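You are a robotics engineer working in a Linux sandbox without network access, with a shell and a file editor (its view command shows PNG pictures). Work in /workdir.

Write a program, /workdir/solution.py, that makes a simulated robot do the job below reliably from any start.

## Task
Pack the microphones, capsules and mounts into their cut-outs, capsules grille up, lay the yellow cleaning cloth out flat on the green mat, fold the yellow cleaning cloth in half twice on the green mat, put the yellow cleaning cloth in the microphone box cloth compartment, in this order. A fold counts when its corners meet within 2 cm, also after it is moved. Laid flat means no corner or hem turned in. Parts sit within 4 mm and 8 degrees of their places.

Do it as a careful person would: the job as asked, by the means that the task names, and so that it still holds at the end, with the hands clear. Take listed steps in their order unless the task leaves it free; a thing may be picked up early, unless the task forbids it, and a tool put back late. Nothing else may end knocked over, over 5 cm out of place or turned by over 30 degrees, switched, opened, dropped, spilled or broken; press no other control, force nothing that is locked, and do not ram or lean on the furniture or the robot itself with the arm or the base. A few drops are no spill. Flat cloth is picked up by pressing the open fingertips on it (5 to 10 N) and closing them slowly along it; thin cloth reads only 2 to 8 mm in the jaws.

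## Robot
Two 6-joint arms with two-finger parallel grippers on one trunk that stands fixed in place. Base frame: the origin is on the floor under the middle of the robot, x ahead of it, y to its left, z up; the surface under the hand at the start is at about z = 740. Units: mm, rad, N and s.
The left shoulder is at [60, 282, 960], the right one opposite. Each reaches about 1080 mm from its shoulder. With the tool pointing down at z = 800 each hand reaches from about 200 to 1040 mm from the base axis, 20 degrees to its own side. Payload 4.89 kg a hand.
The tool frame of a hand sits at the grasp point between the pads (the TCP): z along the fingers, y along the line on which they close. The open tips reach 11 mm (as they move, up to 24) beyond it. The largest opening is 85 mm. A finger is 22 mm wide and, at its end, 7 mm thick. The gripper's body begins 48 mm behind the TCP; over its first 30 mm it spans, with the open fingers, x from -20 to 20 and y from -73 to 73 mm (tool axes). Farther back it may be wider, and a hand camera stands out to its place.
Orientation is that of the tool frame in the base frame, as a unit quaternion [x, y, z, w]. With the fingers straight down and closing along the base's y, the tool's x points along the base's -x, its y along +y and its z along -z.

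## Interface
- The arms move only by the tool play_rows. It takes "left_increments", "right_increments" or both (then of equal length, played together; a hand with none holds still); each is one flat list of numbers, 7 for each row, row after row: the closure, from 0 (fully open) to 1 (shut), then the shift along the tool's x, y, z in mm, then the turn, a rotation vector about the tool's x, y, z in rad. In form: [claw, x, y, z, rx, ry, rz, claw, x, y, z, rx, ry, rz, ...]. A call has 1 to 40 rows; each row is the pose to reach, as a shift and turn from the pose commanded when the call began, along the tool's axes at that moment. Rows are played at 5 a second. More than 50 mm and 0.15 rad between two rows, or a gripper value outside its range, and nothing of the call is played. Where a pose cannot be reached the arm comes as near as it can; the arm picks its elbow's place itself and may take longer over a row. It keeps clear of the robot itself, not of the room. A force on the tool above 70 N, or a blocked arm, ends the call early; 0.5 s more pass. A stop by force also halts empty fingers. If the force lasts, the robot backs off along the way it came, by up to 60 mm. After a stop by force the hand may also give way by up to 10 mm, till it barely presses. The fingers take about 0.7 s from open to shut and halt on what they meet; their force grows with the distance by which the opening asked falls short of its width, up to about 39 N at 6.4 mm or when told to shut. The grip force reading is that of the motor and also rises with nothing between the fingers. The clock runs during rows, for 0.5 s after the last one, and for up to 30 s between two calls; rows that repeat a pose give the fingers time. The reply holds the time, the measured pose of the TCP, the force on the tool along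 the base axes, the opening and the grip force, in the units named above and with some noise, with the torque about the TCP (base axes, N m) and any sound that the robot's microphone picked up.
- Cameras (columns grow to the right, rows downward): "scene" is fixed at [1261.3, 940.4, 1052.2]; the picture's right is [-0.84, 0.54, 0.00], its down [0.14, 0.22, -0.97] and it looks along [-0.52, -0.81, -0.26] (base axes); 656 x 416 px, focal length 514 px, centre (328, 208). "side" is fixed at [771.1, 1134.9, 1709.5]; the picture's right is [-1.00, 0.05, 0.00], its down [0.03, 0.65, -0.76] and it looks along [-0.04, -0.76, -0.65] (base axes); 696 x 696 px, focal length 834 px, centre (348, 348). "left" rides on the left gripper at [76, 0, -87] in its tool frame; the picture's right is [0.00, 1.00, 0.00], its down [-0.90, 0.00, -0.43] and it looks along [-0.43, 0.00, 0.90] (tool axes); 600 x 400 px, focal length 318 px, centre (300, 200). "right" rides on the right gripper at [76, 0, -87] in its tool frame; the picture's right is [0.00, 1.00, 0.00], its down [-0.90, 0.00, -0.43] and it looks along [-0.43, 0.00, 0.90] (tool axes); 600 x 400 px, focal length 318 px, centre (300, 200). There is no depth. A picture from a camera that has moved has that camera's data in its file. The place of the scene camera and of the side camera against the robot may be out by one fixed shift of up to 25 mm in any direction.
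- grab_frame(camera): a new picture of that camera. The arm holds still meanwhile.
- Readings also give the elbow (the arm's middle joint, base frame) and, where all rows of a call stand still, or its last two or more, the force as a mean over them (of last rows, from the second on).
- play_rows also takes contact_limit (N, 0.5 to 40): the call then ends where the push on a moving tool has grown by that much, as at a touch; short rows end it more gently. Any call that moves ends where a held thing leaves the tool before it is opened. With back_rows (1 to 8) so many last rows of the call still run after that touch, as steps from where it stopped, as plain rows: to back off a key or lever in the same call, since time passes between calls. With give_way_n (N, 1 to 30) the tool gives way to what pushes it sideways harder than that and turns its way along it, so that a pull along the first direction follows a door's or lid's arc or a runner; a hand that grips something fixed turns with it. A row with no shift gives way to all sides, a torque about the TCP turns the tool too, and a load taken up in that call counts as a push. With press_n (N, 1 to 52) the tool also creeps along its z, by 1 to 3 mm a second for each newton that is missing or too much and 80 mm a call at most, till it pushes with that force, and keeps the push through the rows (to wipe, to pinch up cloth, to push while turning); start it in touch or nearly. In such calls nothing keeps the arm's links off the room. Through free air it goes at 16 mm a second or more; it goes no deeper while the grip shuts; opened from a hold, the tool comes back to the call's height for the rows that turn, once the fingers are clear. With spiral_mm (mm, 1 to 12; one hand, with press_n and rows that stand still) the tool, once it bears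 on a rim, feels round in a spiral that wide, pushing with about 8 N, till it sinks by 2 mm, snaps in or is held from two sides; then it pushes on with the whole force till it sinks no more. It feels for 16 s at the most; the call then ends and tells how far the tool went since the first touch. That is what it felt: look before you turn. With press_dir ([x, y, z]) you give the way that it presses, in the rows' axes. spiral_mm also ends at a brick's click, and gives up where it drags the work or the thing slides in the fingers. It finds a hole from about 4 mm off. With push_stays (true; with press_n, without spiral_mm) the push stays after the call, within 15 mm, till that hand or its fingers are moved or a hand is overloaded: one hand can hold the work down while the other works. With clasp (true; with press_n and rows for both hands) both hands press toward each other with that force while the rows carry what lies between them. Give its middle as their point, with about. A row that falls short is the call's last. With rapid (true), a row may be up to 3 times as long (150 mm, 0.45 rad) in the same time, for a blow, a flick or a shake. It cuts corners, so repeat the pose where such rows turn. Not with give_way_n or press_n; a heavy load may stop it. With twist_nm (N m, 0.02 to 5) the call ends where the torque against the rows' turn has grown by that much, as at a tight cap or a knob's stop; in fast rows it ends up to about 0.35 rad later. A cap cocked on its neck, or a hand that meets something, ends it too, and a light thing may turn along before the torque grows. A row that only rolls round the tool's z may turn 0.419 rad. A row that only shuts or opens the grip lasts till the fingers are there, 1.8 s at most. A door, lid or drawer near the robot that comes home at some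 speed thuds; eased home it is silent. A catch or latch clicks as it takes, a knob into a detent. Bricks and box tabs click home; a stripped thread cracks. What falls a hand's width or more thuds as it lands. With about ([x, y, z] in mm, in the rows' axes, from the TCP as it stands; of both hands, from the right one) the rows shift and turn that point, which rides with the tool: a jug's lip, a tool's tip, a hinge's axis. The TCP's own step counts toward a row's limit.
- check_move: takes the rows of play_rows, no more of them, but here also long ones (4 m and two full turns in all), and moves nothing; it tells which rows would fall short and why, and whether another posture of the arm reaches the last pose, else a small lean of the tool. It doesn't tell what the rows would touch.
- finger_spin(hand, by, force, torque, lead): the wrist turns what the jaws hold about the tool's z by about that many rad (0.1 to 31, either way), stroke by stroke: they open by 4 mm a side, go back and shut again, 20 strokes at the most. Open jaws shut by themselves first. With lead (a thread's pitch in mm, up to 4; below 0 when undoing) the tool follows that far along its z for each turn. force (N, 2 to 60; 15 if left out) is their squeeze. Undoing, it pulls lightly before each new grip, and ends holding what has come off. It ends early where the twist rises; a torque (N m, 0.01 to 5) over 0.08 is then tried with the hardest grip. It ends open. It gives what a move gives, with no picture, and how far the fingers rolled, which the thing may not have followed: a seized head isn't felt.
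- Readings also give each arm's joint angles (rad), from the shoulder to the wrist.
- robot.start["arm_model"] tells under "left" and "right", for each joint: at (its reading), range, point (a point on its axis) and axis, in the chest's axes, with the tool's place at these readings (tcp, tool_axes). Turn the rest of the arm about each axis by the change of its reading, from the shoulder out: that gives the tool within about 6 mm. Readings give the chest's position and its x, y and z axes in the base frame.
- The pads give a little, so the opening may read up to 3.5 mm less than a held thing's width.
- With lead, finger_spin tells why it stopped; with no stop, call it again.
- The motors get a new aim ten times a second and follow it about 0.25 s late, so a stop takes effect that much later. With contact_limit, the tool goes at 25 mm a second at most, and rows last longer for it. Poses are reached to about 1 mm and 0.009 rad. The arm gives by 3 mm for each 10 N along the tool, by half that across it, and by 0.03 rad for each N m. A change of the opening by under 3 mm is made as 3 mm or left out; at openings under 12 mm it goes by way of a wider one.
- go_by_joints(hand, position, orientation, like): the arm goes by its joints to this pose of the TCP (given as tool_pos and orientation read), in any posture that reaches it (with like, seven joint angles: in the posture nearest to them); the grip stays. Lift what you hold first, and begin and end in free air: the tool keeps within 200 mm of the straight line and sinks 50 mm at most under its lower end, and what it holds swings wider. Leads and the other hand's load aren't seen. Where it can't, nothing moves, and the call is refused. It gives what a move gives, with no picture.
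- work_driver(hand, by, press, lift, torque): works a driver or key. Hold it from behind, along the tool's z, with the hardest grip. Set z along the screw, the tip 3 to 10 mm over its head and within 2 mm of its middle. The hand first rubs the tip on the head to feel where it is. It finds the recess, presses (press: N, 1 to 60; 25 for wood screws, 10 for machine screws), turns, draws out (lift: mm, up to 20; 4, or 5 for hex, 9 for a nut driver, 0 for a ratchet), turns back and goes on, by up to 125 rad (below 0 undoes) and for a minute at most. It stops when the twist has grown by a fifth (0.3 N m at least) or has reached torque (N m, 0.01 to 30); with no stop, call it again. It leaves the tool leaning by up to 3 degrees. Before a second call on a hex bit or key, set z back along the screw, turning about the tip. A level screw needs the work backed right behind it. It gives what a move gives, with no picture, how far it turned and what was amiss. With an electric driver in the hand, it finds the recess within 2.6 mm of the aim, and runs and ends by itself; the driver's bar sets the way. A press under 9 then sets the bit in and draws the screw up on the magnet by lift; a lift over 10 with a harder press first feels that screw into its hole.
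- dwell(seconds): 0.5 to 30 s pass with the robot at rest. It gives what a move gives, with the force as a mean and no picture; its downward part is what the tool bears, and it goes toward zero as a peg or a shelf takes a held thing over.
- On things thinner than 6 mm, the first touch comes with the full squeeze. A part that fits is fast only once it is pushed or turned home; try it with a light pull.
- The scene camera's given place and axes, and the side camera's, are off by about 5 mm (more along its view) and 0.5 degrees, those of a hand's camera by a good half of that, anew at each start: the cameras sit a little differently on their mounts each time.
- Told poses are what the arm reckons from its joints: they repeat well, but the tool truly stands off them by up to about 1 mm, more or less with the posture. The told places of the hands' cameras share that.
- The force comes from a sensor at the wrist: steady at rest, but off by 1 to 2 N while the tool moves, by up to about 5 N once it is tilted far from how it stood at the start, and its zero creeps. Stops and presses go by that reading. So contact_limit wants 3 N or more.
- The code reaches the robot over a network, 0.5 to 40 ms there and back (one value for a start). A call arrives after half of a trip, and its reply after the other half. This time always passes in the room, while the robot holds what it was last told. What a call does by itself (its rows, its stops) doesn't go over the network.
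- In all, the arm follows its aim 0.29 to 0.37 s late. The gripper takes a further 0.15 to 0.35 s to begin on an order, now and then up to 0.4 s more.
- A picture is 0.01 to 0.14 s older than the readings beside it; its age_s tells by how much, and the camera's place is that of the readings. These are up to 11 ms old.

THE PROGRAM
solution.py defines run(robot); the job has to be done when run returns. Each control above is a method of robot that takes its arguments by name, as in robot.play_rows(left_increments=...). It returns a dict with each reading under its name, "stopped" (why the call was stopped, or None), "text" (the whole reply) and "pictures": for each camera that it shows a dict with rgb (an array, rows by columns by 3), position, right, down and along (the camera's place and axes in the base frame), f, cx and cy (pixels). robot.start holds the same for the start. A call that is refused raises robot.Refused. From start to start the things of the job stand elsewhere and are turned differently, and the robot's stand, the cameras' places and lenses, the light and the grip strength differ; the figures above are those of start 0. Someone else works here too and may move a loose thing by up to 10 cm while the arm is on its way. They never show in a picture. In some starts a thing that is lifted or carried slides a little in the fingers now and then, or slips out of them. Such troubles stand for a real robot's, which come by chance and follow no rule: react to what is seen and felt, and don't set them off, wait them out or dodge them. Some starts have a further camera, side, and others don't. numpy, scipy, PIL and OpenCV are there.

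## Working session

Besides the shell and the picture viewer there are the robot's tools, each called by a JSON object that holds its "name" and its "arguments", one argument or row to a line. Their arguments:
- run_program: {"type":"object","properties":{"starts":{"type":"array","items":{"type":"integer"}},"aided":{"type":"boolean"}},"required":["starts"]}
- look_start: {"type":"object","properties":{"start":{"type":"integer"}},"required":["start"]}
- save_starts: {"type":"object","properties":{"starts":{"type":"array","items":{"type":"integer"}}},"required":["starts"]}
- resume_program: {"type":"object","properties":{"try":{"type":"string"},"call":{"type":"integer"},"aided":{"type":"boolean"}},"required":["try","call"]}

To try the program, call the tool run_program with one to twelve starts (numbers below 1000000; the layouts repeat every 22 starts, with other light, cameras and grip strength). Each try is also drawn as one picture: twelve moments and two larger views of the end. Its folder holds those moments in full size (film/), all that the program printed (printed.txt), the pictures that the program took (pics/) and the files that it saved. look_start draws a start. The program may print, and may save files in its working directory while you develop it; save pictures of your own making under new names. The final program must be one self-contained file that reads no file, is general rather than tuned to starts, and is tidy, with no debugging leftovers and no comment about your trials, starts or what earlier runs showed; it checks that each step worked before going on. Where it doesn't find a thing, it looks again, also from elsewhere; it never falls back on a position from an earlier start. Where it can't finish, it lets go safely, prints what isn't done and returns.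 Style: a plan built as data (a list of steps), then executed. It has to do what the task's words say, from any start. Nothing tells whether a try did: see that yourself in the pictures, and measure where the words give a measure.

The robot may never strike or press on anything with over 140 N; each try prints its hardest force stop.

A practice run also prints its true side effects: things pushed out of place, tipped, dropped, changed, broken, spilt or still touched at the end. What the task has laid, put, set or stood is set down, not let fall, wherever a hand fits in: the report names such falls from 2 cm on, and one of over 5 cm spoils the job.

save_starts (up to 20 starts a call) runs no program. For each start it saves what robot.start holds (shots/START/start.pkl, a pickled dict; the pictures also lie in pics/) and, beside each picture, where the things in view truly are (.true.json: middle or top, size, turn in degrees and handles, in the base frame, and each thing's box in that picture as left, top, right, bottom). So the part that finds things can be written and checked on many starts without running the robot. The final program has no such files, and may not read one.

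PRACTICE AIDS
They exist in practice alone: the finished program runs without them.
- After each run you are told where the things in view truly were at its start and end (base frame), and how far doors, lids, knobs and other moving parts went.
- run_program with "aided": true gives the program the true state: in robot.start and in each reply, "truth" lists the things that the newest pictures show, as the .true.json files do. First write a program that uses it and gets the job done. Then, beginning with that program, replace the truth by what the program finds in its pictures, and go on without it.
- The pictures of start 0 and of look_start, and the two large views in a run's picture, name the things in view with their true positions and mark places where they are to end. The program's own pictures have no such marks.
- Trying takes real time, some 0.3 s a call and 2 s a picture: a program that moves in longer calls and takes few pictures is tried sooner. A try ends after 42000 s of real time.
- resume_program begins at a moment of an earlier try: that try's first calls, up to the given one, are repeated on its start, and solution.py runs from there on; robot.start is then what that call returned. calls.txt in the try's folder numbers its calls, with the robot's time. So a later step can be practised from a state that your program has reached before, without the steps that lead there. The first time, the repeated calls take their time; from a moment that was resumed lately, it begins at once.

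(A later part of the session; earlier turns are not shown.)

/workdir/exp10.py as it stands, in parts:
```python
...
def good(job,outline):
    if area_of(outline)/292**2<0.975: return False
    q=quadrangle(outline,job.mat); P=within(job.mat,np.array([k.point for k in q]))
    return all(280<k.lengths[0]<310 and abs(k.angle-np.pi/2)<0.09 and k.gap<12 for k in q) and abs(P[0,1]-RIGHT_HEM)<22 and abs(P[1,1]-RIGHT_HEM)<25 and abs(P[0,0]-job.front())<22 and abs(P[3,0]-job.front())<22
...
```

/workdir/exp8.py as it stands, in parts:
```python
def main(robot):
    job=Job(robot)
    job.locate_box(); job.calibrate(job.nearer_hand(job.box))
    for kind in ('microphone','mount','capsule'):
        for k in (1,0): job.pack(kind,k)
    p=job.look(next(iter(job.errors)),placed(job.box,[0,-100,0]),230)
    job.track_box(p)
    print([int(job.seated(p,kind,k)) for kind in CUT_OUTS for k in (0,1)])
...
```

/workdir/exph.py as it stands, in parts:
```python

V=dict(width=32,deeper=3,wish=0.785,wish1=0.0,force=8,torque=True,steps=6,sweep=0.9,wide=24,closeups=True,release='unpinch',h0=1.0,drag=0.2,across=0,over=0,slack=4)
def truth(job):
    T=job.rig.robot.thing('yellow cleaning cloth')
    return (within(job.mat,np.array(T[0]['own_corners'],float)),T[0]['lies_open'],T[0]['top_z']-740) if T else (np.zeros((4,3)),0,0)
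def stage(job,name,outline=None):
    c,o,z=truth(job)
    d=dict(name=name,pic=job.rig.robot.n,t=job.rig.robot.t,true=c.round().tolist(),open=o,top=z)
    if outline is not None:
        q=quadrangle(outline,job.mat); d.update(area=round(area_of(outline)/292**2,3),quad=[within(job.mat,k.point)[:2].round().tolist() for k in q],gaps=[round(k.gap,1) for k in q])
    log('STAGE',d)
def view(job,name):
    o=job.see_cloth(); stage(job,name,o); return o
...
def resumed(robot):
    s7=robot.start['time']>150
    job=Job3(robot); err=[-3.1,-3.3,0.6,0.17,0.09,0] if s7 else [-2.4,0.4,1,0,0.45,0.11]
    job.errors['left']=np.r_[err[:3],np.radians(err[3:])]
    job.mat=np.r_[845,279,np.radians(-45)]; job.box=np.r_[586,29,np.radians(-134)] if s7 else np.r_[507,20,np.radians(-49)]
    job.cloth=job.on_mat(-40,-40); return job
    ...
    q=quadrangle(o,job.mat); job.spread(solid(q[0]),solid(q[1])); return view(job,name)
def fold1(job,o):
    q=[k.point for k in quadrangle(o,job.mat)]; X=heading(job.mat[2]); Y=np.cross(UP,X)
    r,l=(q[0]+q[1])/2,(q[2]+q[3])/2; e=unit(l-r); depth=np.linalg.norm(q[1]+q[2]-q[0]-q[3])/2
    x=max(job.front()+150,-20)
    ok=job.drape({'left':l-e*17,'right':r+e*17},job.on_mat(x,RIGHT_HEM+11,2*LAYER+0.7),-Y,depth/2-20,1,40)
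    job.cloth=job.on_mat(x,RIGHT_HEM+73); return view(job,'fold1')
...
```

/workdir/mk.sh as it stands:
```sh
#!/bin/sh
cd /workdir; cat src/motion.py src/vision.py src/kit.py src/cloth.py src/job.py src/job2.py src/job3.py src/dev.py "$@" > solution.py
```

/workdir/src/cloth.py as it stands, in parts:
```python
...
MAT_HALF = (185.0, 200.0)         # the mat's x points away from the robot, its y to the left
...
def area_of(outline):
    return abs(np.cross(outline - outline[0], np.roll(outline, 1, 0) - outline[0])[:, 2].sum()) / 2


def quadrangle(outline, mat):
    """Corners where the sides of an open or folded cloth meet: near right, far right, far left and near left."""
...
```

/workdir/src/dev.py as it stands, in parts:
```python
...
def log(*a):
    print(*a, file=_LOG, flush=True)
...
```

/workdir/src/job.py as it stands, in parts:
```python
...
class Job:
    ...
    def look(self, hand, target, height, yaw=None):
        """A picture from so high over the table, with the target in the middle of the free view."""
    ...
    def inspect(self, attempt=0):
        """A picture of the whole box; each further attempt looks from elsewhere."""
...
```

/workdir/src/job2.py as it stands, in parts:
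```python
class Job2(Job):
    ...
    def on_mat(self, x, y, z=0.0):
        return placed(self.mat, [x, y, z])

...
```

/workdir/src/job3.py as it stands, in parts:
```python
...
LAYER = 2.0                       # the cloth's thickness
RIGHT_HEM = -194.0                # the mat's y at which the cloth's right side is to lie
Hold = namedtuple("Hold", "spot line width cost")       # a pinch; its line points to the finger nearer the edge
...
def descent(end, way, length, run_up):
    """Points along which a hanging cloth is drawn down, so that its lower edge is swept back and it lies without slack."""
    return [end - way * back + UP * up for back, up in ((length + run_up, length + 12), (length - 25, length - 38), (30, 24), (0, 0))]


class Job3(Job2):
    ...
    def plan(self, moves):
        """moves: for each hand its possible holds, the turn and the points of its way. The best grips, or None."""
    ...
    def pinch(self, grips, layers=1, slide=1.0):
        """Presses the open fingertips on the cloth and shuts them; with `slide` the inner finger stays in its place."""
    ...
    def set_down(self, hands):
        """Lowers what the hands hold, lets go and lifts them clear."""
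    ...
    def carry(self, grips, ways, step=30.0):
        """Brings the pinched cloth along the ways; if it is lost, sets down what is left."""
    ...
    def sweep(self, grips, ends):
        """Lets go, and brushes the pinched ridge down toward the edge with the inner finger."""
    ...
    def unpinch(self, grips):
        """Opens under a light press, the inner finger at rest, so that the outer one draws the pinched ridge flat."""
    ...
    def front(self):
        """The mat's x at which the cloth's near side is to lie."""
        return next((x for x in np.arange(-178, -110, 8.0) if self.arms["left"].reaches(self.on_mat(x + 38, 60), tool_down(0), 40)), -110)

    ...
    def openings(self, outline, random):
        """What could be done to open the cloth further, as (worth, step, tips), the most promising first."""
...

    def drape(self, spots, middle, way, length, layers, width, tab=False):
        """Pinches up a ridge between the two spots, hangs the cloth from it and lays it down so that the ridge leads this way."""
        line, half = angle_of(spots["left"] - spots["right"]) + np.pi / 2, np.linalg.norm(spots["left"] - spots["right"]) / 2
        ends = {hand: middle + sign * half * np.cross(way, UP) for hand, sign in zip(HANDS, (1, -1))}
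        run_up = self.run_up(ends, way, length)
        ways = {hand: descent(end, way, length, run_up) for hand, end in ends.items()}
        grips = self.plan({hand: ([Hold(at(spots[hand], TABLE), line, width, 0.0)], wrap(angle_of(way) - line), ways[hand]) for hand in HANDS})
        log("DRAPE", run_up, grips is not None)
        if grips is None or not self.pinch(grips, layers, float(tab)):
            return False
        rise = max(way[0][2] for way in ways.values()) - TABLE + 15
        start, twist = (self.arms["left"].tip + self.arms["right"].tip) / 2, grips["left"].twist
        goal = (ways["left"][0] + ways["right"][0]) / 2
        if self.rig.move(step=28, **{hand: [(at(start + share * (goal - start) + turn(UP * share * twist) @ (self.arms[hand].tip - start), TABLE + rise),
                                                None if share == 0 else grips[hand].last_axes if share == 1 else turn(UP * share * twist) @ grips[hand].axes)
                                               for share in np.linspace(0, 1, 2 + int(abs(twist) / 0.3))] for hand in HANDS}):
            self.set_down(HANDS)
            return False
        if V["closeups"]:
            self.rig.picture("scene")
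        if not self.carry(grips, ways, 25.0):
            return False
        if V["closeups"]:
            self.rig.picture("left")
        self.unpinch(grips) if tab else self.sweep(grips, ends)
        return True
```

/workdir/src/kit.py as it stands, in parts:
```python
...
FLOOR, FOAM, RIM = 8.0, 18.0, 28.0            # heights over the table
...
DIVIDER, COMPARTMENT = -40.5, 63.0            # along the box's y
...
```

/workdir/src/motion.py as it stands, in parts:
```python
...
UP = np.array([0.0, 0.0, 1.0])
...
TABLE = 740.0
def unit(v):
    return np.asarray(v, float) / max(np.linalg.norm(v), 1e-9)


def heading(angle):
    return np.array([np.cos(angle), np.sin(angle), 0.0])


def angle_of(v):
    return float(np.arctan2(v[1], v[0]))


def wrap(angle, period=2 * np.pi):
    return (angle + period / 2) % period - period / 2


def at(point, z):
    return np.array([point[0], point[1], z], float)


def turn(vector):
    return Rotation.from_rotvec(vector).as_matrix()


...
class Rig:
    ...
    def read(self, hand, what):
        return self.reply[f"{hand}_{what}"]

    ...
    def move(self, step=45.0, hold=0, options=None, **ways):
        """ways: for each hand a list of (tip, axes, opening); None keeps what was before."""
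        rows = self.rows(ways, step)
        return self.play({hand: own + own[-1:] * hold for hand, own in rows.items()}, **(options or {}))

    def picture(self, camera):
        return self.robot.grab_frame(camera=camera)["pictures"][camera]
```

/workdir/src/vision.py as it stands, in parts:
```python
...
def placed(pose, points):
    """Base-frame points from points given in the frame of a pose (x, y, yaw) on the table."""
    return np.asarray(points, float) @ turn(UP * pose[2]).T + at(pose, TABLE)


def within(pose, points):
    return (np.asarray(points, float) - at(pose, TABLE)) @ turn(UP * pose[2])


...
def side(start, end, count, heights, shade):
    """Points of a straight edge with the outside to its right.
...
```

```bash
cd /workdir; cat src/vision.py src/kit.py; cat fake3.py st.py t12.py; cat exp12.py
```

```text
# ---------------------------------------------------------------- pictures

def project(picture, points):
    """Pixels at which the picture shows these points."""
    rel = np.asarray(points, float) - picture["position"]
    depth = np.maximum(rel @ picture["along"], 1e-3)
    return np.stack([picture["cx"] + picture["f"] * (rel @ picture["right"]) / depth,
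                     picture["cy"] + picture["f"] * (rel @ picture["down"]) / depth], -1) - 0.5


def rays(picture, pixels):
    pixels = np.asarray(pixels, float) + 0.5
    return (picture["along"] + (pixels[..., :1] - picture["cx"]) / picture["f"] * picture["right"]
            + (pixels[..., 1:] - picture["cy"]) / picture["f"] * picture["down"])


def on_level(picture, pixels, z):
    """Where the rays through these pixels meet the level z."""
    ray = rays(picture, pixels)
    return picture["position"] + ray * ((z - picture["position"][2]) / np.minimum(ray[..., 2:], -1e-3))


def remounted(picture, error):
    """The picture with its camera shifted and turned by this error of its mount."""
    axes = np.c_[picture["right"], picture["down"], picture["along"]]
    right, down, along = (axes @ turn(error[3:])).T
    return dict(picture, position=picture["position"] + axes @ error[:3], right=right, down=down, along=along)


def sample(image, pixels):
    pixels = np.asarray(pixels, np.float32)
    return cv2.remap(image, pixels[..., 0], pixels[..., 1], cv2.INTER_LINEAR, borderMode=cv2.BORDER_REPLICATE)


def in_sight(picture, pixels, border=2.0):
    """Which of these pixels lie in the picture and are not hidden by the fingers."""
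    height, width = picture["rgb"].shape[:2]
    column, row = pixels[..., 0], pixels[..., 1]
    inside = (column > border) & (column < width - 1 - border) & (row > border) & (row < height - 1 - border)
    side, down = (column - picture["cx"]) / picture["f"], (row - picture["cy"]) / picture["f"]
    if picture.get("opening", FULL_OPEN) < FULL_OPEN:
        return inside & (down < 0.04)
    return inside & ((down < 0.125) | (abs(side) < 0.31))


def placed(pose, points):
    """Base-frame points from points given in the frame of a pose (x, y, yaw) on the table."""
    return np.asarray(points, float) @ turn(UP * pose[2]).T + at(pose, TABLE)


def within(pose, points):
    return (np.asarray(points, float) - at(pose, TABLE)) @ turn(UP * pose[2])


class Chart:
    """A picture redrawn as seen from straight above, true to scale at one height over the table."""

    def __init__(self, picture, pose, half, height=0.0, scale=2.0):
        self.pose, self.half, self.height, self.scale = pose, half, height, scale
        count = int(round(2 * half / scale)) + 1
        self.points = self.point(np.dstack(np.meshgrid(np.arange(count), np.arange(count))))
        pixels = project(picture, self.points)
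        self.seen = in_sight(picture, pixels)
        self.rgb = sample(picture["rgb"].astype(np.float32), pixels)
        self.hue = self.rgb / (self.rgb.sum(2, keepdims=True) + 10.0)

    def point(self, cells):
        flat = np.asarray(cells, float) * self.scale - self.half
        return placed(self.pose, np.concatenate([flat, np.full_like(flat[..., :1], self.height)], -1))

    def cell(self, points):
        return (within(self.pose, points)[..., :2] + self.half) / self.scale

    def shows(self, colour):
        red, green, blue = np.moveaxis(self.hue, 2, 0)
        return self.seen & {
            "blue": (blue - red > 0.09) & (blue - green > 0.03),
            "green": (green - red > 0.05) & (green - blue > 0.04),
            "yellow": (green - blue > 0.19) & (red > green),
            "wood": (red - blue > 0.09) & (green - blue > 0.025) & (green - blue < 0.17) & (red - green < 0.17),
            "grey": (abs(red - blue) < 0.08) & (abs(green - (red + blue) / 2) < 0.03),
        }[colour]


def match(picture, around, half, height, colours, pattern):
    """The pose round this point at which the pattern's weights, one layer for each colour, suit the picture best."""
    scale, reach = 5.0, 56
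    chart = Chart(picture, np.r_[around[:2], 0.0], half + scale * reach, height, scale)
    layers = [chart.shows(colour).astype(np.float32) for colour in colours]
    grid = np.dstack(np.meshgrid(*[np.arange(-reach, reach + 1) * scale] * 2))
    best, pose = 0.45, None
    for yaw in np.radians(np.arange(0, 360, 4)):
        weights = np.float32(pattern(*np.moveaxis(grid @ turn(UP * yaw)[:2, :2], 2, 0)))
        score = sum(cv2.matchTemplate(layer, weight, cv2.TM_CCORR) for layer, weight in zip(layers, weights))
        _, top, _, cell = cv2.minMaxLoc(score / np.maximum(weights, 0).sum())
        if top > best:
            best, pose = top, np.r_[chart.point(np.add(cell, reach))[:2], yaw]
    return pose


def blobs(mask, least):
    """The connected parts of the mask with at least so many cells, largest first."""
    labels, _ = ndimage.label(mask)
    sizes = np.bincount(labels.ravel())[1:]
    return [labels == index + 1 for index in np.argsort(-sizes) if sizes[index] >= least]


# ---------------------------------------------------------------- outlines

SHADES = {"red": (1, 0, 0), "less red": (-1, 0, 0), "blue": (0, 0, 1), "warm": (0.5, 0, -0.5), "cool": (-0.7, 0, 0.7)}


def side(start, end, count, heights, shade):
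    """Points of a straight edge with the outside to its right.

    Each is (x, y, normal x, normal y, height seen from outside, height seen from inside, shade),
    where the shade is the mix of colours that is stronger on the outside.
    """
    normal = np.cross(unit(at(np.subtract(end, start), 0)), UP)[:2]
    return [(*point, *normal, *heights, *SHADES[shade]) for point in np.linspace(start, end, count)]


def rectangle(middle, half, inset, spacing, heights, shade):
    points = []
    for quarter in range(4):
        out, along = heading(quarter * np.pi / 2)[:2], heading((quarter + 1) * np.pi / 2)[:2]
        reach = abs(along) @ half - inset
        centre = np.add(middle, out * (abs(out) @ half))
        count = int(np.clip(2 * reach / spacing, 5, 12))
        points += side(centre - along * reach, centre + along * reach, count, heights, shade)
    return points


def circle(middle, radius, heights, shade, sense=1.0):
    normals = [heading(angle)[:2] for angle in np.arange(16) * np.pi / 8]
    return [(*(middle + radius * n), *(sense * n), *heights, *SHADES[shade]) for n in normals]


def find_edges(picture, outline, pose, reach):
    """For each point of the outline, the strongest fitting edge within `reach` pixels."""
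    normals = np.c_[outline[:, 2:4], np.zeros(len(outline))]
    outside = ((within(pose, picture["position"])[:2] - outline[:, :2]) * outline[:, 2:4]).sum(1) > 0
    points = np.c_[outline[:, :2], np.where(outside, outline[:, 4], outline[:, 5])]
    pixels = project(picture, placed(pose, points))
    along = project(picture, placed(pose, points + np.cross(UP, normals))) - pixels
    along /= np.linalg.norm(along, axis=1, keepdims=True)
    across = along[:, ::-1] * [-1, 1]
    across *= np.sign(((project(picture, placed(pose, points + normals)) - pixels) * across).sum(1))[:, None]
    offsets = np.arange(-reach - 1, reach + 1.01, 0.5)
    line = pixels[:, None] + offsets[:, None] * across[:, None]
    rgb = picture["rgb"].astype(np.float32)
    colours = sum(sample(rgb, line + shift * along[:, None]) for shift in (-1.5, 0, 1.5)) / 3
    profile = (colours * outline[:, None, 6:]).sum(2)
    rise = profile[:, 2:] - profile[:, :-2]
    peak = np.clip(rise.argmax(1), 1, rise.shape[1] - 2)
    before, top, after = (rise[np.arange(len(peak)), peak + shift] for shift in (-1, 0, 1))
    offset = offsets[peak + 1] + 0.25 * (before - after) / np.minimum(before - 2 * top + after, -1e-6)
    visible = in_sight(picture, pixels, reach + 3)
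    found = visible & (top >= np.maximum(np.maximum(before, after), 0.045 * colours.mean((1, 2)) + 0.5))
    return points[found], (pixels + offset[:, None] * across)[found], across[found], visible.sum()


def tamed(misses):
    """Residuals in which the outliers count for little."""
    return np.sign(misses) * np.sqrt(np.log1p(misses ** 2))


def fit_outline(pictures, outline, pose, reaches=(6, 3, 2), calibrate=False):
    """Pose of an outline that suits the pictures, the share of it confirmed, and the camera's error."""
    spread = np.array([20, 20, 0.3] + [2.0, 2.0, 4.0, 0.003, 0.003, 0.003] * calibrate)
    guess = np.r_[pose[:3], np.zeros(6 * calibrate)]
    value = guess

    def views(value):
        return [remounted(picture, value[3:]) for picture in pictures] if calibrate else pictures

    def misses(value, edges):
        return np.concatenate([((project(view, placed(value, points)) - pixels) * across).sum(1)
                               for view, (points, pixels, across, _) in zip(views(value), edges)])

    for reach in reaches:
        edges = [find_edges(view, outline, value, reach) for view in views(value)]
        value = optimize.least_squares(lambda v: np.r_[tamed(misses(v, edges) / (0.2 * reach)), (v - guess) / spread],
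                                       value, x_scale=spread).x
    share = (abs(misses(value, edges)) < 1.0).sum() / max(sum(edge[3] for edge in edges), 12)
    return value[:3], share, value[3:]


# ---------------------------------------------------------------- the box and its parts

FLOOR, FOAM, RIM = 8.0, 18.0, 28.0            # heights over the table
BOX_HALF, INNER_HALF = (125.0, 170.0), (119.0, 164.0)
DIVIDER, COMPARTMENT = -40.5, 63.0            # along the box's y
CUT_OUTS = {                                  # x, y, and the yaw of the part's long side
    "microphone": [(-45.4, -78.5, 0.0), (-45.4, -128.5, 0.0)],
    "capsule": [(45.8, -78.5, 0.0), (45.8, -128.5, 0.0)],
    "mount": [(90.8, -73.5, np.pi / 2), (90.8, -133.5, np.pi / 2)],
}
SIZES = {"microphone": (120.0, 20.0, 20.0), "capsule": (21.0, 21.0, 28.0), "mount": (32.0, 20.0, 33.0)}


def box_outline():
    points = rectangle((0, -103.4), (118.5, 60.1), 18, 12, (RIM, FOAM), "warm")
    points += rectangle((0, 62.8), (118.5, 100.8), 18, 12, (RIM, FLOOR), "warm")
    for x, y, _ in CUT_OUTS["microphone"]:
        points += rectangle((x, y), (61.0, 11.1), 3, 8, (FOAM, FOAM), "red")
    for x, y, _ in CUT_OUTS["capsule"]:
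        points += circle((x, y), 10.8, (FOAM, FOAM), "red")
    for x, y, _ in CUT_OUTS["mount"]:
        points += rectangle((x, y), (10.4, 16.5), 3, 8, (FOAM, FOAM), "red")
    return np.array(points)


def find_box(picture, around, half):
    """Rough pose of the box from its blue, grey and wooden areas, or None."""
    def pattern(x, y):
        inner = (abs(x) < INNER_HALF[0]) & (abs(y) < INNER_HALF[1])
        rim = (abs(x) < BOX_HALF[0] + 12) & (abs(y) < BOX_HALF[1] + 12) & ~inner
        return [(inner & (y > DIVIDER)) - 2.0 * rim, (inner & (y < DIVIDER)) - 2.0 * rim, 3.0 * (inner & (abs(y - DIVIDER) < 4))]

    return match(picture, around, half, FOAM, ("blue", "grey", "wood"), pattern)


Part = namedtuple("Part", "kind pose level")


def top_outline(kind, level):
    """The edges of a part's top that show on any ground: grille, stud, or the two ends."""
    top = (level + SIZES[kind][2],) * 2
    if kind == "capsule":
        return np.array(circle((0, 0), 8.6, top, "red"))
    if kind == "mount":
        return np.array(circle((0, 0), 4.8, top, "less red"))
    return np.array(side((59.5, -3), (59.5, 3), 6, top, "less red") + side((-59.5, 3), (-59.5, -3), 6, top, "less red"))


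def level_at(box, point):
    """Height over the table of what a part stands on at this point."""
    x, y, _ = within(box, point)
    if abs(x) > BOX_HALF[0] or abs(y) > BOX_HALF[1]:
        return 0.0
    sunk = any(np.hypot(x - cut[0], y - cut[1]) < 6 for cuts in CUT_OUTS.values() for cut in cuts)
    return FLOOR if sunk or y > DIVIDER else FOAM


def peaks(score, least, apart):
    rows, columns = np.nonzero((score > least) & (score == ndimage.maximum_filter(score, apart)))
    return sorted(zip(columns, rows), key=lambda cell: -score[cell[::-1]])[:6]


def rings(light):
    """Cells round which the bright ring of a capsule shows."""
    x, y = np.meshgrid(*[np.arange(-14, 15)] * 2)
    radius, sector = np.hypot(x, y), np.floor(np.arctan2(y, x) * 4 / np.pi) % 8
    steps = []
    for index in range(8):
        bands = [(sector == index) & (abs(radius - middle) < 0.9) for middle in (9.6, 5.5, 13.0)]
        ring, inside, outside = (cv2.filter2D(light, -1, (band / band.sum()).astype(np.float32)) for band in bands)
        steps.append(ring - np.maximum(inside, outside))
    return peaks(np.sort(steps, axis=0)[1:4].mean(0), 0.3, 11)


def studs(light, chart, compartment):
    """Cells at which the stud of a mount shows: a bright spot that is brass, or sits on black amid the blue."""
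    red, green, blue = np.moveaxis(cv2.blur(chart.hue, (3, 3)), 2, 0)
    brass = (green - blue > 0.07 + 0.8 * (red - green)) & (green - blue > 0.13) & (red > green) & (light > 1.2)
    black = compartment & (abs(blue - red) < 0.07) & (light < 0.9)
    brassy, on_black, dark = (ndimage.uniform_filter(mask.astype(float), size)
                              for mask, size in ((brass, 15), (black, 31), ((light < 1.25) & chart.seen, 25)))
    glow = ndimage.gaussian_filter(np.minimum(light, 2.2) + brass, 3.0)
    return peaks(glow * ((brassy > 0.02) | (on_black > 0.15)) * (dark > 0.5), 1.4, 21)


def mount_pose(picture, middle, level, on_blue):
    """The pose round this stud at which the base's edges and the bright ends of the cross-bolt show best."""
    base = np.array(rectangle((0, 0), (15.8, 9.8), 2, 3, (level + 0.5, level + 13.5), "cool" if on_blue else "blue"))
    red = cv2.blur(picture["rgb"][..., 0].astype(np.float32), (5, 5))
    poses, edges, bolts = [np.r_[middle[:2], yaw] for yaw in np.arange(24) * np.pi / 24], [], []
    for pose in poses:
        points, pixels, _, _ = find_edges(picture, base, pose, 3)
        edges.append((np.linalg.norm(project(picture, placed(pose, points)) - pixels, axis=1) < 1.5).sum())
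        bolts.append(sample(red, project(picture, placed(pose, [[[0, -8, level + 23], [0, 8, level + 23]]]))).min())
    pose = poses[np.argmax(np.array(edges) + (4.0 if on_blue else 30.0) * np.array(bolts) / max(max(bolts), 1.0))]
    return fit_outline([picture], np.r_[top_outline("mount", level), base], pose, (3, 2))[0] if on_blue else pose


def find_parts(picture, box):
    """The parts that the picture shows standing, or for a microphone lying, in or beside the box."""
    chart = Chart(picture, box, 290.0, FLOOR + 24.0, 1.0)
    local = within(box, chart.points)
    inner = chart.seen & (abs(local[..., :2]) < INNER_HALF).all(2)
    if inner.sum() < 1000:
        return []
    light = (chart.rgb[..., 0] / np.median(chart.rgb[..., :2][inner]) * chart.seen).astype(np.float32)
    guesses = []
    metal = (light > 1.3) & (abs(chart.hue[..., 0] - chart.hue[..., 2] - 0.035) < 0.09)
    metal = ndimage.binary_opening(ndimage.binary_closing(metal, np.ones((4, 4))), np.ones((4, 4)))
    for blob in blobs(metal, 600):
        cell, size, degrees = cv2.minAreaRect(cv2.findNonZero(blob.astype(np.uint8)))
        if 100 < max(size) < 145 and min(size) < 32:
            guesses.append(("microphone", cell, box[2] + np.radians(degrees + 90 * (size[1] > size[0]))))
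    guesses += [("capsule", cell, 0.0) for cell in rings(light)]
    guesses += [("mount", cell, 0.0) for cell in studs(light, chart, inner & (local[..., 1] > DIVIDER + 10))]
    parts = []
    for kind, cell, yaw in guesses:
        pixel = project(picture, chart.point(cell))
        level = level_at(box, on_level(picture, pixel, TABLE + FLOOR + SIZES[kind][2]))
        middle = on_level(picture, pixel, TABLE + level + SIZES[kind][2] - 5.0 * (kind == "microphone"))
        if any(clearance(middle, part.pose, np.divide(SIZES[part.kind][:2], 2)) < 6 for part in parts):
            continue
        pose, share, _ = fit_outline([picture], top_outline(kind, level), np.r_[middle[:2], yaw], (5, 3, 2))
        if kind == "microphone":
            pose = np.r_[(middle + heading(yaw) * (heading(yaw) @ at(pose - middle, 0)))[:2], yaw]
        if share > {"microphone": 0.45, "capsule": 0.8, "mount": 0.3}[kind]:
            if kind == "mount":
                pose = mount_pose(picture, pose, level, level == FLOOR and within(box, middle)[1] > DIVIDER)
            parts.append(Part(kind, pose, level))
    return parts


def clearance(points, pose, half):
    """Distance of the points from a rectangle, negative inside."""
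    excess = abs(within(pose, points)[..., :2]) - half
    return np.linalg.norm(np.maximum(excess, 0), axis=-1) + np.minimum(excess.max(-1), 0)
from fake2 import *
import time
for n in sys.argv[1:]:
    f=Fake2(int(n)); os.makedirs('/tmp/f',exist_ok=True); os.chdir('/tmp/f'); os.environ['W']='2'
    src=open('/workdir/solution.py').read(); G={}; exec(compile(src,'/workdir/solution.py','exec'),G); J=G['Job3']
    x0=-110 if n=='15' else -178; f.poly=square(x0,-194,292,292)
    def res(robot):
        j=J(robot); j.errors['left']=np.zeros(6); j.mat=f.mat; f.box=j.box=np.r_[dv.placed(f.mat,[0,-420,0])[:2],f.mat[2]]; j.cloth=j.on_mat(-40,-40); return j
    G['resumed']=res; dr=J.drape
    def dr2(j,s,m,w,l,layers,*a):
        r=dr(j,s,m,w,l,layers,*a); x=max(x0+150,-20); f.poly=square(x-146,-196,292,146) if layers==1 else square(-83,-196,146,146); return r
    J.drape=dr2; pr=f.play_rows
    def pr2(**kw):
        if kw.get('contact_limit')==3: kw['left_increments']=kw['left_increments'][:28]; return dict(pr(**kw),stopped='touch')
        return dict(pr(**kw),stopped=None)
    f.play_rows=pr2; pl=J.plan
    def pl2(j,m):
        t=time.time(); r=pl(j,m); G['log']('PLAN',round(time.time()-t,1),r and {h[0]:(round(57*np.hypot(*g.axes[2,:2])),round(57*np.hypot(*g.last_axes[2,:2]))) for h,g in r.items()}); return r
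    J.plan=pl2
    G['run'](f); print(n,'ok',round(f.t)); os.system('grep -E "^(Trace|  File|[A-Za-z]*Error|Halt|PLAN|DRAPE|WIDTH|LOST)" /tmp/f/log.txt | tr -d "\'" | tr "\n" " "; echo'); os.chdir('/workdir')
from dv import *
from t7 import matpose; from lay import layout
import ast
def runs(run): return sorted(glob.glob(f'runs/{run}_*'),key=lambda r:int(r.split('start')[1]))
def num(r): return int(r.split('start')[1])
def pic(r,n):
    f=glob.glob(f'{r}/p{n:03d}_*.pkl'); return load(f[0]) if f else None
def stages(r):
    ev=[]
    for l in open(r+'/log.txt'):
        if l.startswith('STAGE'):
            d=ast.literal_eval(l[6:]); d['ev']=ev; ev=[]; yield d
        elif l[0].isupper() and not l.startswith(('VAR','Trace')): ev.append(l.strip())
def short(e):
    return e.replace("'left'",'L').replace("'right'",'R').replace(' ','').replace('True','T').replace('False','F').replace('.0,',',').replace('.0]',']')
if __name__=='__main__':
    ims=[];labs=[]
    for r in runs(sys.argv[1]):
        s=num(r)
        if len(sys.argv)>2 and str(s) not in sys.argv[2:]: continue
        m=matpose(layout(s%22)); n=0
        for k,d in enumerate(stages(r)):
            p=pic(r,d['pic']); ims.append(top(p,m[2],300,2.,placed(m,[-10,30 if k else 150,0]))); labs.append(f"{s}/{k} {d['open']}"); n+=1
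        while len(ims)%9: ims.append(np.zeros((9,9,3),np.uint8)); labs.append('')
    mont(ims,'v/a.jpg',9,220,labs)
from st import *
r=sys.argv[1]; ims=[];labs=[]
for f in sorted(glob.glob(r+'/p*.pkl')):
    d=load(f); ims.append(d['rgb']); labs.append(f.split('/')[-1])
mont(ims,'v/a.jpg',int(sys.argv[2]),int(sys.argv[3]),labs)
def ears(job,o):
    rig=job.rig; a=job.arms['left']
    k=nearest(job,o,110,-194); edge=k.point-k.out*k.gap; out=k.out
    g=job.plan({'left':([Hold(edge-out*12,angle_of(out),0.,0)],0.,[edge-out*50])})['left']
    t=g.tip+UP*(2*LAYER+1)
    rig.move(left=[(t+UP*70,g.axes,0.),(t+UP*20,),(t+UP*6,),(t,)])
    rig.play({'left':[(t,g.axes,0.)]*4+[(t-out*d,g.axes,0.) for d in (4,9,15,21,27,32,32,32)]},press_n=3)
    rig.move(left=[(a.tip+UP*80,None,85.)],hold=2); rig.picture('left'); stage(job,'stroke')
    c=truth(job)[0]
    if np.linalg.norm(c[3,:2]-c[1,:2])>395: return
    o=view(job,'stroked'); k=nearest(job,o,110,-194); edge=k.point-k.out*k.gap; out=k.out
    h=Hold(edge-out*52,angle_of(out),32,0); e=h.spot-out*16+UP*3
    G=job.plan({'left':([h],0.,[e])}); job.pinch(G); ax=G['left'].axes; tilt=turn(np.cross(out,UP)*0.7)@ax
    rig.move(step=20,hold=2,left=[(e+UP*50,ax)]); rig.picture('left'); rig.picture('scene'); stage(job,'up')
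    rig.move(step=20,hold=2,left=[(e+out*25+UP*25,tilt)]); rig.picture('left'); rig.picture('scene'); stage(job,'tilted')
    rig.move(step=8,hold=2,left=[(e+out*20+UP*9,tilt),(e-out*5+UP*5,turn(np.cross(out,UP)*0.35)@ax),(e-out*15+UP*2,ax),(e,)]); rig.picture('left'); stage(job,'down')
    job.unpinch(G)
def main(robot):
    job=resumed(robot); o=view(job,'start')
    o=cycle(job,o,'diag')
    if nearest(job,o,110,-194).gap>12 or robot.t<100: ears(job,o); o=view(job,'ears')
    V.update(across=1); o=cycle(job,o,'across')
    o=fold1(job,o); o=fold2(job,o); job.look('left',job.cloth,280,job.mat[2])
    X=heading(job.mat[2]); o=lift_packet(job,o,job.on_mat(-60,-120,4*LAYER+1),-X); job.look('left',job.cloth,280,job.mat[2])
```

```bash
cd /workdir; cat fake2.py; cat exp8.py | head -40; python - <<'E'
import re
s=open('src/job3.py').read()
i=s.index("    def drape(")
s=s[:i]+'''    def drape(self, spots, middle, way, length, layers, width, boxed=False):
        """Pinches up a ridge through the spots, hangs the cloth from it and lays it down so that the ridge leads this way."""
        line, spots = spots
        start = np.mean(list(spots.values()), 0)
        twist = wrap(angle_of(way) - line)
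        ends = {hand: middle + turn(UP * twist) @ (spot - start) for hand, spot in spots.items()}
        run_up = V["boxrun"] if boxed else self.run_up(ends, way, length)
        ways = {hand: descent(end, way, length, run_up) for hand, end in ends.items()}
        grips = self.plan({hand: ([Hold(at(spot, TABLE), line, width, 0.0)], twist, ways[hand]) for hand, spot in spots.items()})
        log("DRAPE", run_up, grips is not None and round(np.degrees(twist)))
        if grips is None:
            return None
        if not self.pinch(grips, layers, float(boxed)):
            return False
        start = np.mean([self.arms[hand].tip for hand in grips], 0)
        goal = np.mean([own[0] for own in ways.values()], 0)
        rise = goal[2] + (45 if boxed else 15)
        if self.rig.move(step=28, **{hand: [(at(start + share * (goal - start) + turn(UP * share * twist) @ (self.arms[hand].tip - start), rise),
                                                None if share == 0 else grips[hand].last_axes if share == 1 else turn(UP * share * twist) @ grips[hand].axes)
                                               for share in np.linspace(0, 1, 2 + int(abs(twist) / 0.3))] for hand in grips}):
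            self.set_down(grips)
            return False
        if V["closeups"]:
            self.rig.picture("scene")
        if not self.carry(grips, ways, 25.0):
            return False
        if V["closeups"]:
            self.rig.picture("left")
        self.unpinch(grips) if boxed and V["boxrelease"] == "unpinch" else self.sweep(grips, ends)
        return True

    @staticmethod
    def across(right, left, insets=(17, 17)):
        """The closing line and the spots of two pinches near the ends of this stretch."""
        along = unit(left - right)
        return angle_of(along) + np.pi / 2, {"left": left - along * insets[1], "right": right + along * insets[0]}

    def halve(self, outline, layers):
        """Folds the cloth so that its near side meets its far side."""
        near_right, far_right, far_left, near_left = (corner.point for corner in quadrangle(outline, self.mat))
        length = np.linalg.norm(far_right + far_left - near_right - near_left) / 4
        spots = self.across((near_right + far_right) / 2, (near_left + far_left) / 2, (17, 17 if layers == 1 else V["in2"]))
        height = 2 * layers * LAYER + 0.7
        if layers == 1:
            middle, way = self.on_mat(max(self.front() + 150, -20), RIGHT_HEM + 11, height), -heading(self.mat[2] + np.pi / 2)
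        else:
            middle, way = self.on_mat(-70, RIGHT_HEM + 72, height), -heading(self.mat[2])
        done = self.drape(spots, middle, way, length - 19 - layers, layers, 36 + 4 * layers)
        self.cloth = middle - 60 * way
        return done

    def stow(self, outline):
        """Takes the folded cloth near its second fold and lays it into the compartment."""
        near_right, far_right, far_left, near_left = (corner.point for corner in quadrangle(outline, self.mat))
        inward = np.cross(unit(near_left - near_right), UP) * 34
        line, spots = self.across(near_right + inward, near_left + inward, (17, 20))
        if V["carry"] == "one":
            spots = {"left": (spots["left"] + spots["right"]) / 2}
        self.inspect()
        ways = [heading(self.box[2] + quarter * np.pi / 2) for quarter in range(4)]
        for way in sorted(ways, key=lambda way: abs(wrap(angle_of(way) - line - 0.6))):
            middle = placed(self.box, [0, COMPARTMENT, FLOOR + 4 * LAYER + 0.7]) + way * 15
            done = self.drape((line, spots), middle, way, 90, 4, 44, True)
            if done is not None:
                self.cloth = middle
                return done
        return None
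'''
open('src/job3.py','w').write(s)
s=open('exph.py').read()
s=s[:s.index("def fold1(")].replace("slack=4)","slack=4,in2=20,carry='two',boxrun=20,boxrelease='unpinch')")+'''def good(job,o):
    if area_of(o)/292**2<0.975: return False
    q=quadrangle(o,job.mat); P=within(job.mat,np.array([k.point for k in q]))
    return all(280<k.lengths[0]<310 and abs(k.angle-np.pi/2)<0.09 and k.gap<V.get('gap',9) for k in q) and (abs(P[:,:2])<np.add(MAT_HALF,8)).all() and abs(P[:2,1]-RIGHT_HEM).max()<25
def flatten(job,n,vary=None):
    import random; rnd=random.Random(1)
    for it in range(n+1):
        o=view(job,'look')
        if good(job,o) or it==n: return o
        if vary: vary(rnd)
        if not any(step(*tips) for _,step,tips in job.openings(o,rnd)): log('NOTHING'); return o
def folds(job,o):
    if not job.halve(o,1): return False
    o=view(job,'fold1')
    if V['closeups']: job.look('left',job.cloth,330,job.mat[2])
    if not job.halve(o,2): return False
    o=view(job,'fold2')
    if V['closeups']: job.look('left',job.cloth,260,job.mat[2])
    ok=job.stow(o); job.inspect(); stage(job,'stowed'); return ok
'''
open('exph.py','w').write(s)
open('exp13.py','w').write('''def main(robot):
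    job=resumed(robot); o=flatten(job,4); print(folds(job,o)); c=truth(job)[0]; print(np.linalg.norm(c[:,None]-c,axis=2).max().round())
''')
E
```

```text
"""Dry run: kinematic robot, painted world (table, mat, box taken from truth, polygon cloth)."""
import sys,os,runpy,pickle,numpy as np,cv2,dv
from fake import Fake,Rot
from lay import layout
from t7 import matpose
class Fake2(Fake):
    def __init__(s,n):
        s.start=pickle.load(open(f'/workdir/shots/{n}/start.pkl','rb')); L=layout(n); s.T=[t for v in L.values() for t in v]; s.start['truth']=s.T; s.cur=dict(s.start); s.t=0
        s.mat=matpose(L); b=L['microphone box'][0]; s.box=np.r_[b['centre'][:2],np.radians(b['yaw'])]
        s.poly=np.array([(10,232),(-40,300),(-120,440),(-170,380),(-120,266)],float)
    def grab_frame(s,camera):
        p=dict(s.start['pictures'].get(camera,s.start['pictures']['scene']))
        if camera in('left','right'):
            A=Rot.from_quat(s.cur[camera+'_orientation']).as_matrix()
            p.update(position=s.cur[camera+'_tool_pos']+A@[76,0,-87],right=A[:,1],down=A@dv.unit([-.9,0,-.43]),along=A@dv.unit([-.43,0,.9]))
            w=dv.on_level(p,np.dstack(np.meshgrid(np.arange(600),np.arange(400))),740.); q=dv.within(s.mat,w); x,y=q[...,0],q[...,1]
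            im=np.zeros((400,600,3),np.uint8); im[:]=(90,30,30); im[(x>-220)&(x<610)&(y>-655)]=(200,160,115)
            im[(abs(x)<185)&(abs(y)<200)]=(70,115,85); im[(x>90)&(x<300)&(y>-625)&(y<-505)]=(150,20,20)
            im[dv.clearance(w,s.box,dv.BOX_HALF)<0]=(40,50,90)
            M=np.zeros((1200,1200),np.uint8); cv2.fillPoly(M,[(s.poly+600).round().astype(np.int32)],255)
            im[dv.sample(M,q[...,:2]+600)>127]=(225,180,60); p['rgb']=im
        return {'pictures':{camera:p},'truth':s.T,'stopped':None}
def square(x0,y0,a=295,b=295): return np.array([(x0,y0),(x0+a,y0),(x0+a,y0+b),(x0,y0+b)],float)
if __name__=='__main__':
  for n in sys.argv[1:]:
    f=Fake2(int(n)); os.makedirs('/tmp/f',exist_ok=True); os.chdir('/tmp/f'); os.environ['W']='4'
    src=open('/workdir/solution.py').read(); G={}; exec(compile(src,'/workdir/solution.py','exec'),G)
    J=G['Job2']
    def lb(j): j.box=f.box.copy()
    def cal(j,h): j.errors[h]=np.zeros(6)
    def insp(j,a=0): f.box=j.box; return j.look('left',j.box,340)
    J.locate_box=lb; J.calibrate=cal; J.inspect=insp; J.track_box=lambda j,p:True
    see=J.see_cloth; k=[0]; x0=-110 if n=='15' else -183
    polys=[f.poly,np.array([(x0+150,-205),(x0+260,-60),(x0+200,190),(x0+60,30)],float),square(x0+5,-180,270,280),square(x0,-192,292,292)]
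    def see2(j):
        if k[0]<4: f.poly=polys[k[0]]
        k[0]+=1; return see(j)
    J.see_cloth=see2; to=J.turn_over
    def to2(j,g,goals,layers,low=True):
        f.poly=square(x0,-192,146,292) if layers==1 else square(x0,-46 if low else -201,146,146); return to(j,g,goals,layers,low)
    J.turn_over=to2; J.holds=lambda j,h,l=1:j.arms[h].opening==0
    pr=f.play_rows
    def pr2(**kw):
        if kw.get('contact_limit')==3: kw['left_increments']=kw['left_increments'][:21]; return dict(pr(**kw),stopped='touch')
        return dict(pr(**kw),stopped=None)
    f.play_rows=pr2
    G['run'](f); print(n,'ok',round(f.t)); os.system('grep -E "^(parking|Trace|  File|[A-Za-z]*Error|Halt|fold|no |PINCH|CARRY|SEEN)" /tmp/f/log.txt | sed "s/PINCH 0//;s/([0-9.]*, /(/g;s/left/L/;s/right/R/" | tr -d "\'" | tr "\n" " "; echo'); os.chdir('/workdir')

def main(robot):
    job=Job(robot)
    job.locate_box(); job.calibrate(job.nearer_hand(job.box))
    for kind in ('microphone','mount','capsule'):
        for k in (1,0): job.pack(kind,k)
    p=job.look(next(iter(job.errors)),placed(job.box,[0,-100,0]),230)
    job.track_box(p)
    print([int(job.seated(p,kind,k)) for kind in CUT_OUTS for k in (0,1)])
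def run(robot):
    try: main(DevRobot(robot))
    except Exception as e:
        import traceback; log(traceback.format_exc()); print('EXC',repr(e)[:100])
```

```bash
cd /workdir; python - <<'E'
s=open('fake3.py').read()
s=s.replace("G['resumed']=res; dr=J.drape","G['resumed']=res; J.inspect=lambda j,a=0:j.look('left',j.box,340); dr=J.drape")
open('fake3.py','w').write(s)
E
./mk.sh exph.py exp13.py; time python fake3.py 0 1 10 15 20 7
```

```text
PLAN 0.1 {l: (0, 0), r: (0, 0)} DRAPE 75 90 PLAN 0.0 {l: (0, 0), r: (9, 9)} DRAPE 75 0 PLAN 0.0 {l: (9, 9), r: (0, 0)} DRAPE 20 0 
PLAN 0.1 {l: (0, 0), r: (3, 0)} DRAPE 35 90 PLAN 0.0 {l: (0, 0), r: (9, 9)} DRAPE 75 0 PLAN 0.0 {l: (0, 0), r: (9, 9)} DRAPE 20 0 
PLAN 0.1 {l: (0, 0), r: (3, 0)} DRAPE 35 90 PLAN 0.1 {l: (0, 0), r: (9, 9)} DRAPE 75 0 PLAN 0.0 {l: (0, 0), r: (9, 9)} DRAPE 20 0 
PLAN 0.0 {l: (0, 0), r: (0, 0)} DRAPE 75 90 PLAN 0.0 {l: (9, 9), r: (0, 0)} DRAPE 75 0 PLAN 0.0 {l: (9, 9), r: (0, 0)} DRAPE 20 0 
PLAN 0.1 {l: (0, 0), r: (0, 0)} DRAPE 75 90 PLAN 0.0 {l: (0, 0), r: (9, 9)} DRAPE 75 0 PLAN 0.0 {l: (9, 9), r: (0, 0)} DRAPE 20 0 
PLAN 0.1 {l: (0, 0), r: (0, 0)} DRAPE 75 90 PLAN 0.0 {l: (0, 0), r: (9, 9)} DRAPE 75 0 PLAN 0.0 {l: (9, 9), r: (0, 0)} DRAPE 20 0 
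True
248.0
0 ok 82
True
236.0
1 ok 84
True
261.0
10 ok 84
True
224.0
15 ok 76
True
239.0
20 ok 80
True
237.0
7 ok 82
real	0m7.102s
user	0m7.022s
sys	0m0.366s
```

{"name": "resume_program", "arguments": {
  "try": "013_start0",
  "call": 48,
  "aided": true
}}

```text
start 0: the program ran to its end; ended at 309 s after 96 calls; force stops 0; side effects: none; picture: runs/017_start0/film.png
truly, at the start (base frame, mm): microphone box middle [550.0, 83.0, 754.0], turned -49.0 degrees; pencil microphone middle [579.0, 141.0, 758.0], turned 45.0 degrees; microphone capsule middle [644.0, 61.0, 762.0], turned 131.0 degrees; swivel mount middle [520.0, 130.0, 764.0], turned 37.0 degrees; pencil microphone middle [625.0, 171.0, 758.0], turned 38.0 degrees; microphone capsule middle [688.0, 99.0, 762.0], turned 131.0 degrees; swivel mount middle [575.0, 65.0, 764.0], turned 44.0 degrees; yellow cleaning cloth middle [1033.0, 566.0, 756.0], its own corners [[1016.0, 436.0, 741.0], [1052.0, 541.0, 742.0], [1080.0, 676.0, 742.0], [947.0, 553.0, 742.0]], 31% lying open; green mat top [845.0, 279.0, 740.0], turned -135.0 degrees; microphone box cloth compartment top [598.0, 124.0, 748.0], turned -49.0 degrees; blue jack lead middle [543.0, -260.0, 743.0]; red jack lead middle [592.0, -210.0, 743.0]; blue jack plug middle [637.0, -329.0, 747.0], turned -135.0 degrees; blue jack plug middle [612.0, -354.0, 747.0], turned -135.0 degrees; red jack plug middle [661.0, -305.0, 747.0], turned -135.0 degrees; red jack plug middle [687.0, -279.0, 747.0], turned -135.0 degrees
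truly, at the end (base frame, mm): microphone box middle [502.0, 16.0, 754.0], turned -48.0 degrees; pencil microphone middle [485.0, 42.0, 758.0], turned 62.0 degrees; microphone capsule middle [594.0, -23.0, 762.0], turned 148.0 degrees; swivel mount middle [457.0, 35.0, 764.0], turned 62.0 degrees; pencil microphone middle [565.0, 99.0, 759.0], turned 39.0 degrees; microphone capsule middle [639.0, 39.0, 762.0], turned 133.0 degrees; swivel mount middle [504.0, -4.0, 764.0], turned 12.0 degrees; yellow cleaning cloth middle [566.0, 40.0, 765.0], its own corners [[599.0, 122.0, 772.0], [607.0, -12.0, 790.0], [576.0, 91.0, 770.0], [590.0, 133.0, 749.0]], 24% lying open; green mat top [845.0, 279.0, 740.0], turned -135.0 degrees; microphone box cloth compartment top [549.0, 58.0, 748.0], turned -48.0 degrees; red jack lead middle [592.0, -210.0, 743.0]; blue jack lead middle [543.0, -260.0, 743.0]; blue jack plug middle [612.0, -354.0, 747.0], turned -135.0 degrees; red jack plug middle [687.0, -279.0, 747.0], turned -135.0 degrees; blue jack plug middle [637.0, -329.0, 747.0], turned -135.0 degrees; red jack plug middle [661.0, -305.0, 747.0], turned -135.0 degrees
True
152.0
```

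```bash
cd /workdir; grep -vE "^  #" runs/017_start0/log.txt | cut -c1-330; python t12.py runs/017_start0 5 400
```

```text
STAGE {'name': 'look', 'pic': 2, 't': 85.8, 'true': [[167.0, -20.0, 1.0], [-50.0, 165.0, 1.0], [-247.0, -40.0, -14.0], [-34.0, -229.0, 1.0]], 'open': 0.97, 'top': 7.0, 'area': 1.005, 'quad': [[-250.0, -38.0], [-32.0, -241.0], [167.0, -18.0], [-53.0, 172.0]], 'gaps': [7.4, 12.8, 1.3, 6.7]}
SPREAD [([-248.0, -38.0], 0.04, 0), ([-32.0, -233.0], 0.0, 45)]
TORQUE {'left': (8.9, 0.094), 'right': (9.4, -0.079)}
PINCH 0 1 {'left': (0.8, 38.6, 0), 'right': (1.5, 38.6, 0)}
LOST stopped in row 9 (left hand): the held thing left the tool; the commanded pose is now the measured one [0.0, 1.5]
STAGE {'name': 'look', 'pic': 4, 't': 112.8, 'true': [[79.0, -134.0, 1.0], [-59.0, -113.0, 1.0], [8.0, -122.0, 4.0], [12.0, -180.0, 22.0]], 'open': 0.2, 'top': 46.0, 'area': 0.2, 'quad': [[-83.0, -213.0], [51.0, -260.0], [93.0, -149.0], [-89.0, -114.0]], 'gaps': [3.4, 17.1, 5.3, 12.7]}
DRAW [11.0, -119.0] 0.3 False
TORQUE {'left': (7.4, 0.113)}
PINCH 0 1 {'left': (2.0, 38.3, 0)}
UNPINCH None
STAGE {'name': 'look', 'pic': 6, 't': 143.9, 'true': [[-66.0, 49.0, 1.0], [59.0, 86.0, 5.0], [23.0, -24.0, 1.0], [21.0, -143.0, 1.0]], 'open': 0.43, 'top': 34.0, 'area': 0.458, 'quad': [[-3.0, -191.0], [95.0, -130.0], [84.0, 141.0], [-114.0, 39.0]], 'gaps': [21.0, 8.3, 12.6, 14.7]}
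DRAW [69.0, 139.0] 0.68 False
TORQUE {'left': (8.4, 0.134)}
PINCH 0 1 {'left': (2.0, 38.7, 0)}
UNPINCH None
STAGE {'name': 'look', 'pic': 8, 't': 174.4, 'true': [[109.0, -33.0, 1.0], [-10.0, -154.0, 1.0], [-51.0, -20.0, 1.0], [-89.0, 61.0, 9.0]], 'open': 0.53, 'top': 42.0, 'area': 0.538, 'quad': [[-156.0, -37.0], [49.0, -205.0], [133.0, -17.0], [-104.0, 115.0]], 'gaps': [22.2, 36.5, 3.7, 24.6]}
DRAW [-59.0, 98.0] 0.0 False
TORQUE {'left': (8.0, 0.003)}
PINCH 0 1 {'left': (1.5, 38.7, 0)}
UNPINCH None
STAGE {'name': 'look', 'pic': 10, 't': 205.6, 'true': [[-113.0, -58.0, 1.0], [-32.0, 110.0, 28.0], [-6.0, 64.0, 1.0], [59.0, -161.0, 19.0]], 'open': 0.64, 'top': 28.0, 'area': 0.672, 'quad': [[-164.0, -93.0], [89.0, -227.0], [68.0, 105.0], [-44.0, 145.0]], 'gaps': [25.5, 42.6, -18.8, 22.3]}
DRAPE 75 100
TORQUE {'left': (8.6, 0.179), 'right': (8.7, 0.026)}
PINCH 0 1 {'left': (2.0, 38.9, 0), 'right': (2.0, 39.3, 0)}
STAGE {'name': 'fold1', 'pic': 13, 't': 234.5, 'true': [[88.0, -115.0, 1.0], [-124.0, -190.0, 3.0], [-148.0, -89.0, 3.0], [100.0, -94.0, 21.0]], 'open': 0.47, 'top': 22.0, 'area': 0.484, 'quad': [[-171.0, -216.0], [129.0, -190.0], [141.0, -80.0], [-144.0, -47.0]], 'gaps': [2.1, -2.9, 12.4, 1.2]}
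DRAPE 75 8
TORQUE {'left': (7.1, 0.092), 'right': (8.8, -0.0)}
PINCH 0 2 {'left': (2.8, 38.8, 18), 'right': (2.0, 38.6, 0)}
STAGE {'name': 'fold2', 'pic': 17, 't': 265.2, 'true': [[33.0, -63.0, 1.0], [-13.0, -223.0, 25.0], [6.0, -81.0, 2.0], [12.0, -46.0, 1.0]], 'open': 0.29, 'top': 31.0, 'area': 0.304, 'quad': [[-103.0, -186.0], [34.0, -242.0], [40.0, -35.0], [-126.0, -41.0]], 'gaps': [0.8, 16.2, 11.3, 8.1]}
track [ 0.5 -0.2] -0.06 0.97
DRAPE 20 77
TORQUE {'left': (7.7, -0.104), 'right': (8.0, 0.174)}
PINCH 0 4 {'left': (0.0, 27.3, 18), 'right': (3.2, 13.3, 0)}
TORQUE {'left': (12.9, 0.002)}
PINCH 1 4 {'left': (2.0, 38.5, 18)}
UNPINCH None
track [-4.3 -4.1] 0.59 0.93
STAGE {'name': 'stowed', 'pic': 22, 't': 308.8, 'true': [[-63.0, -285.0, 32.0], [37.0, -374.0, 50.0], [-57.0, -323.0, 30.0], [-77.0, -284.0, 9.0]], 'open': 0.24, 'top': 50.0}
```

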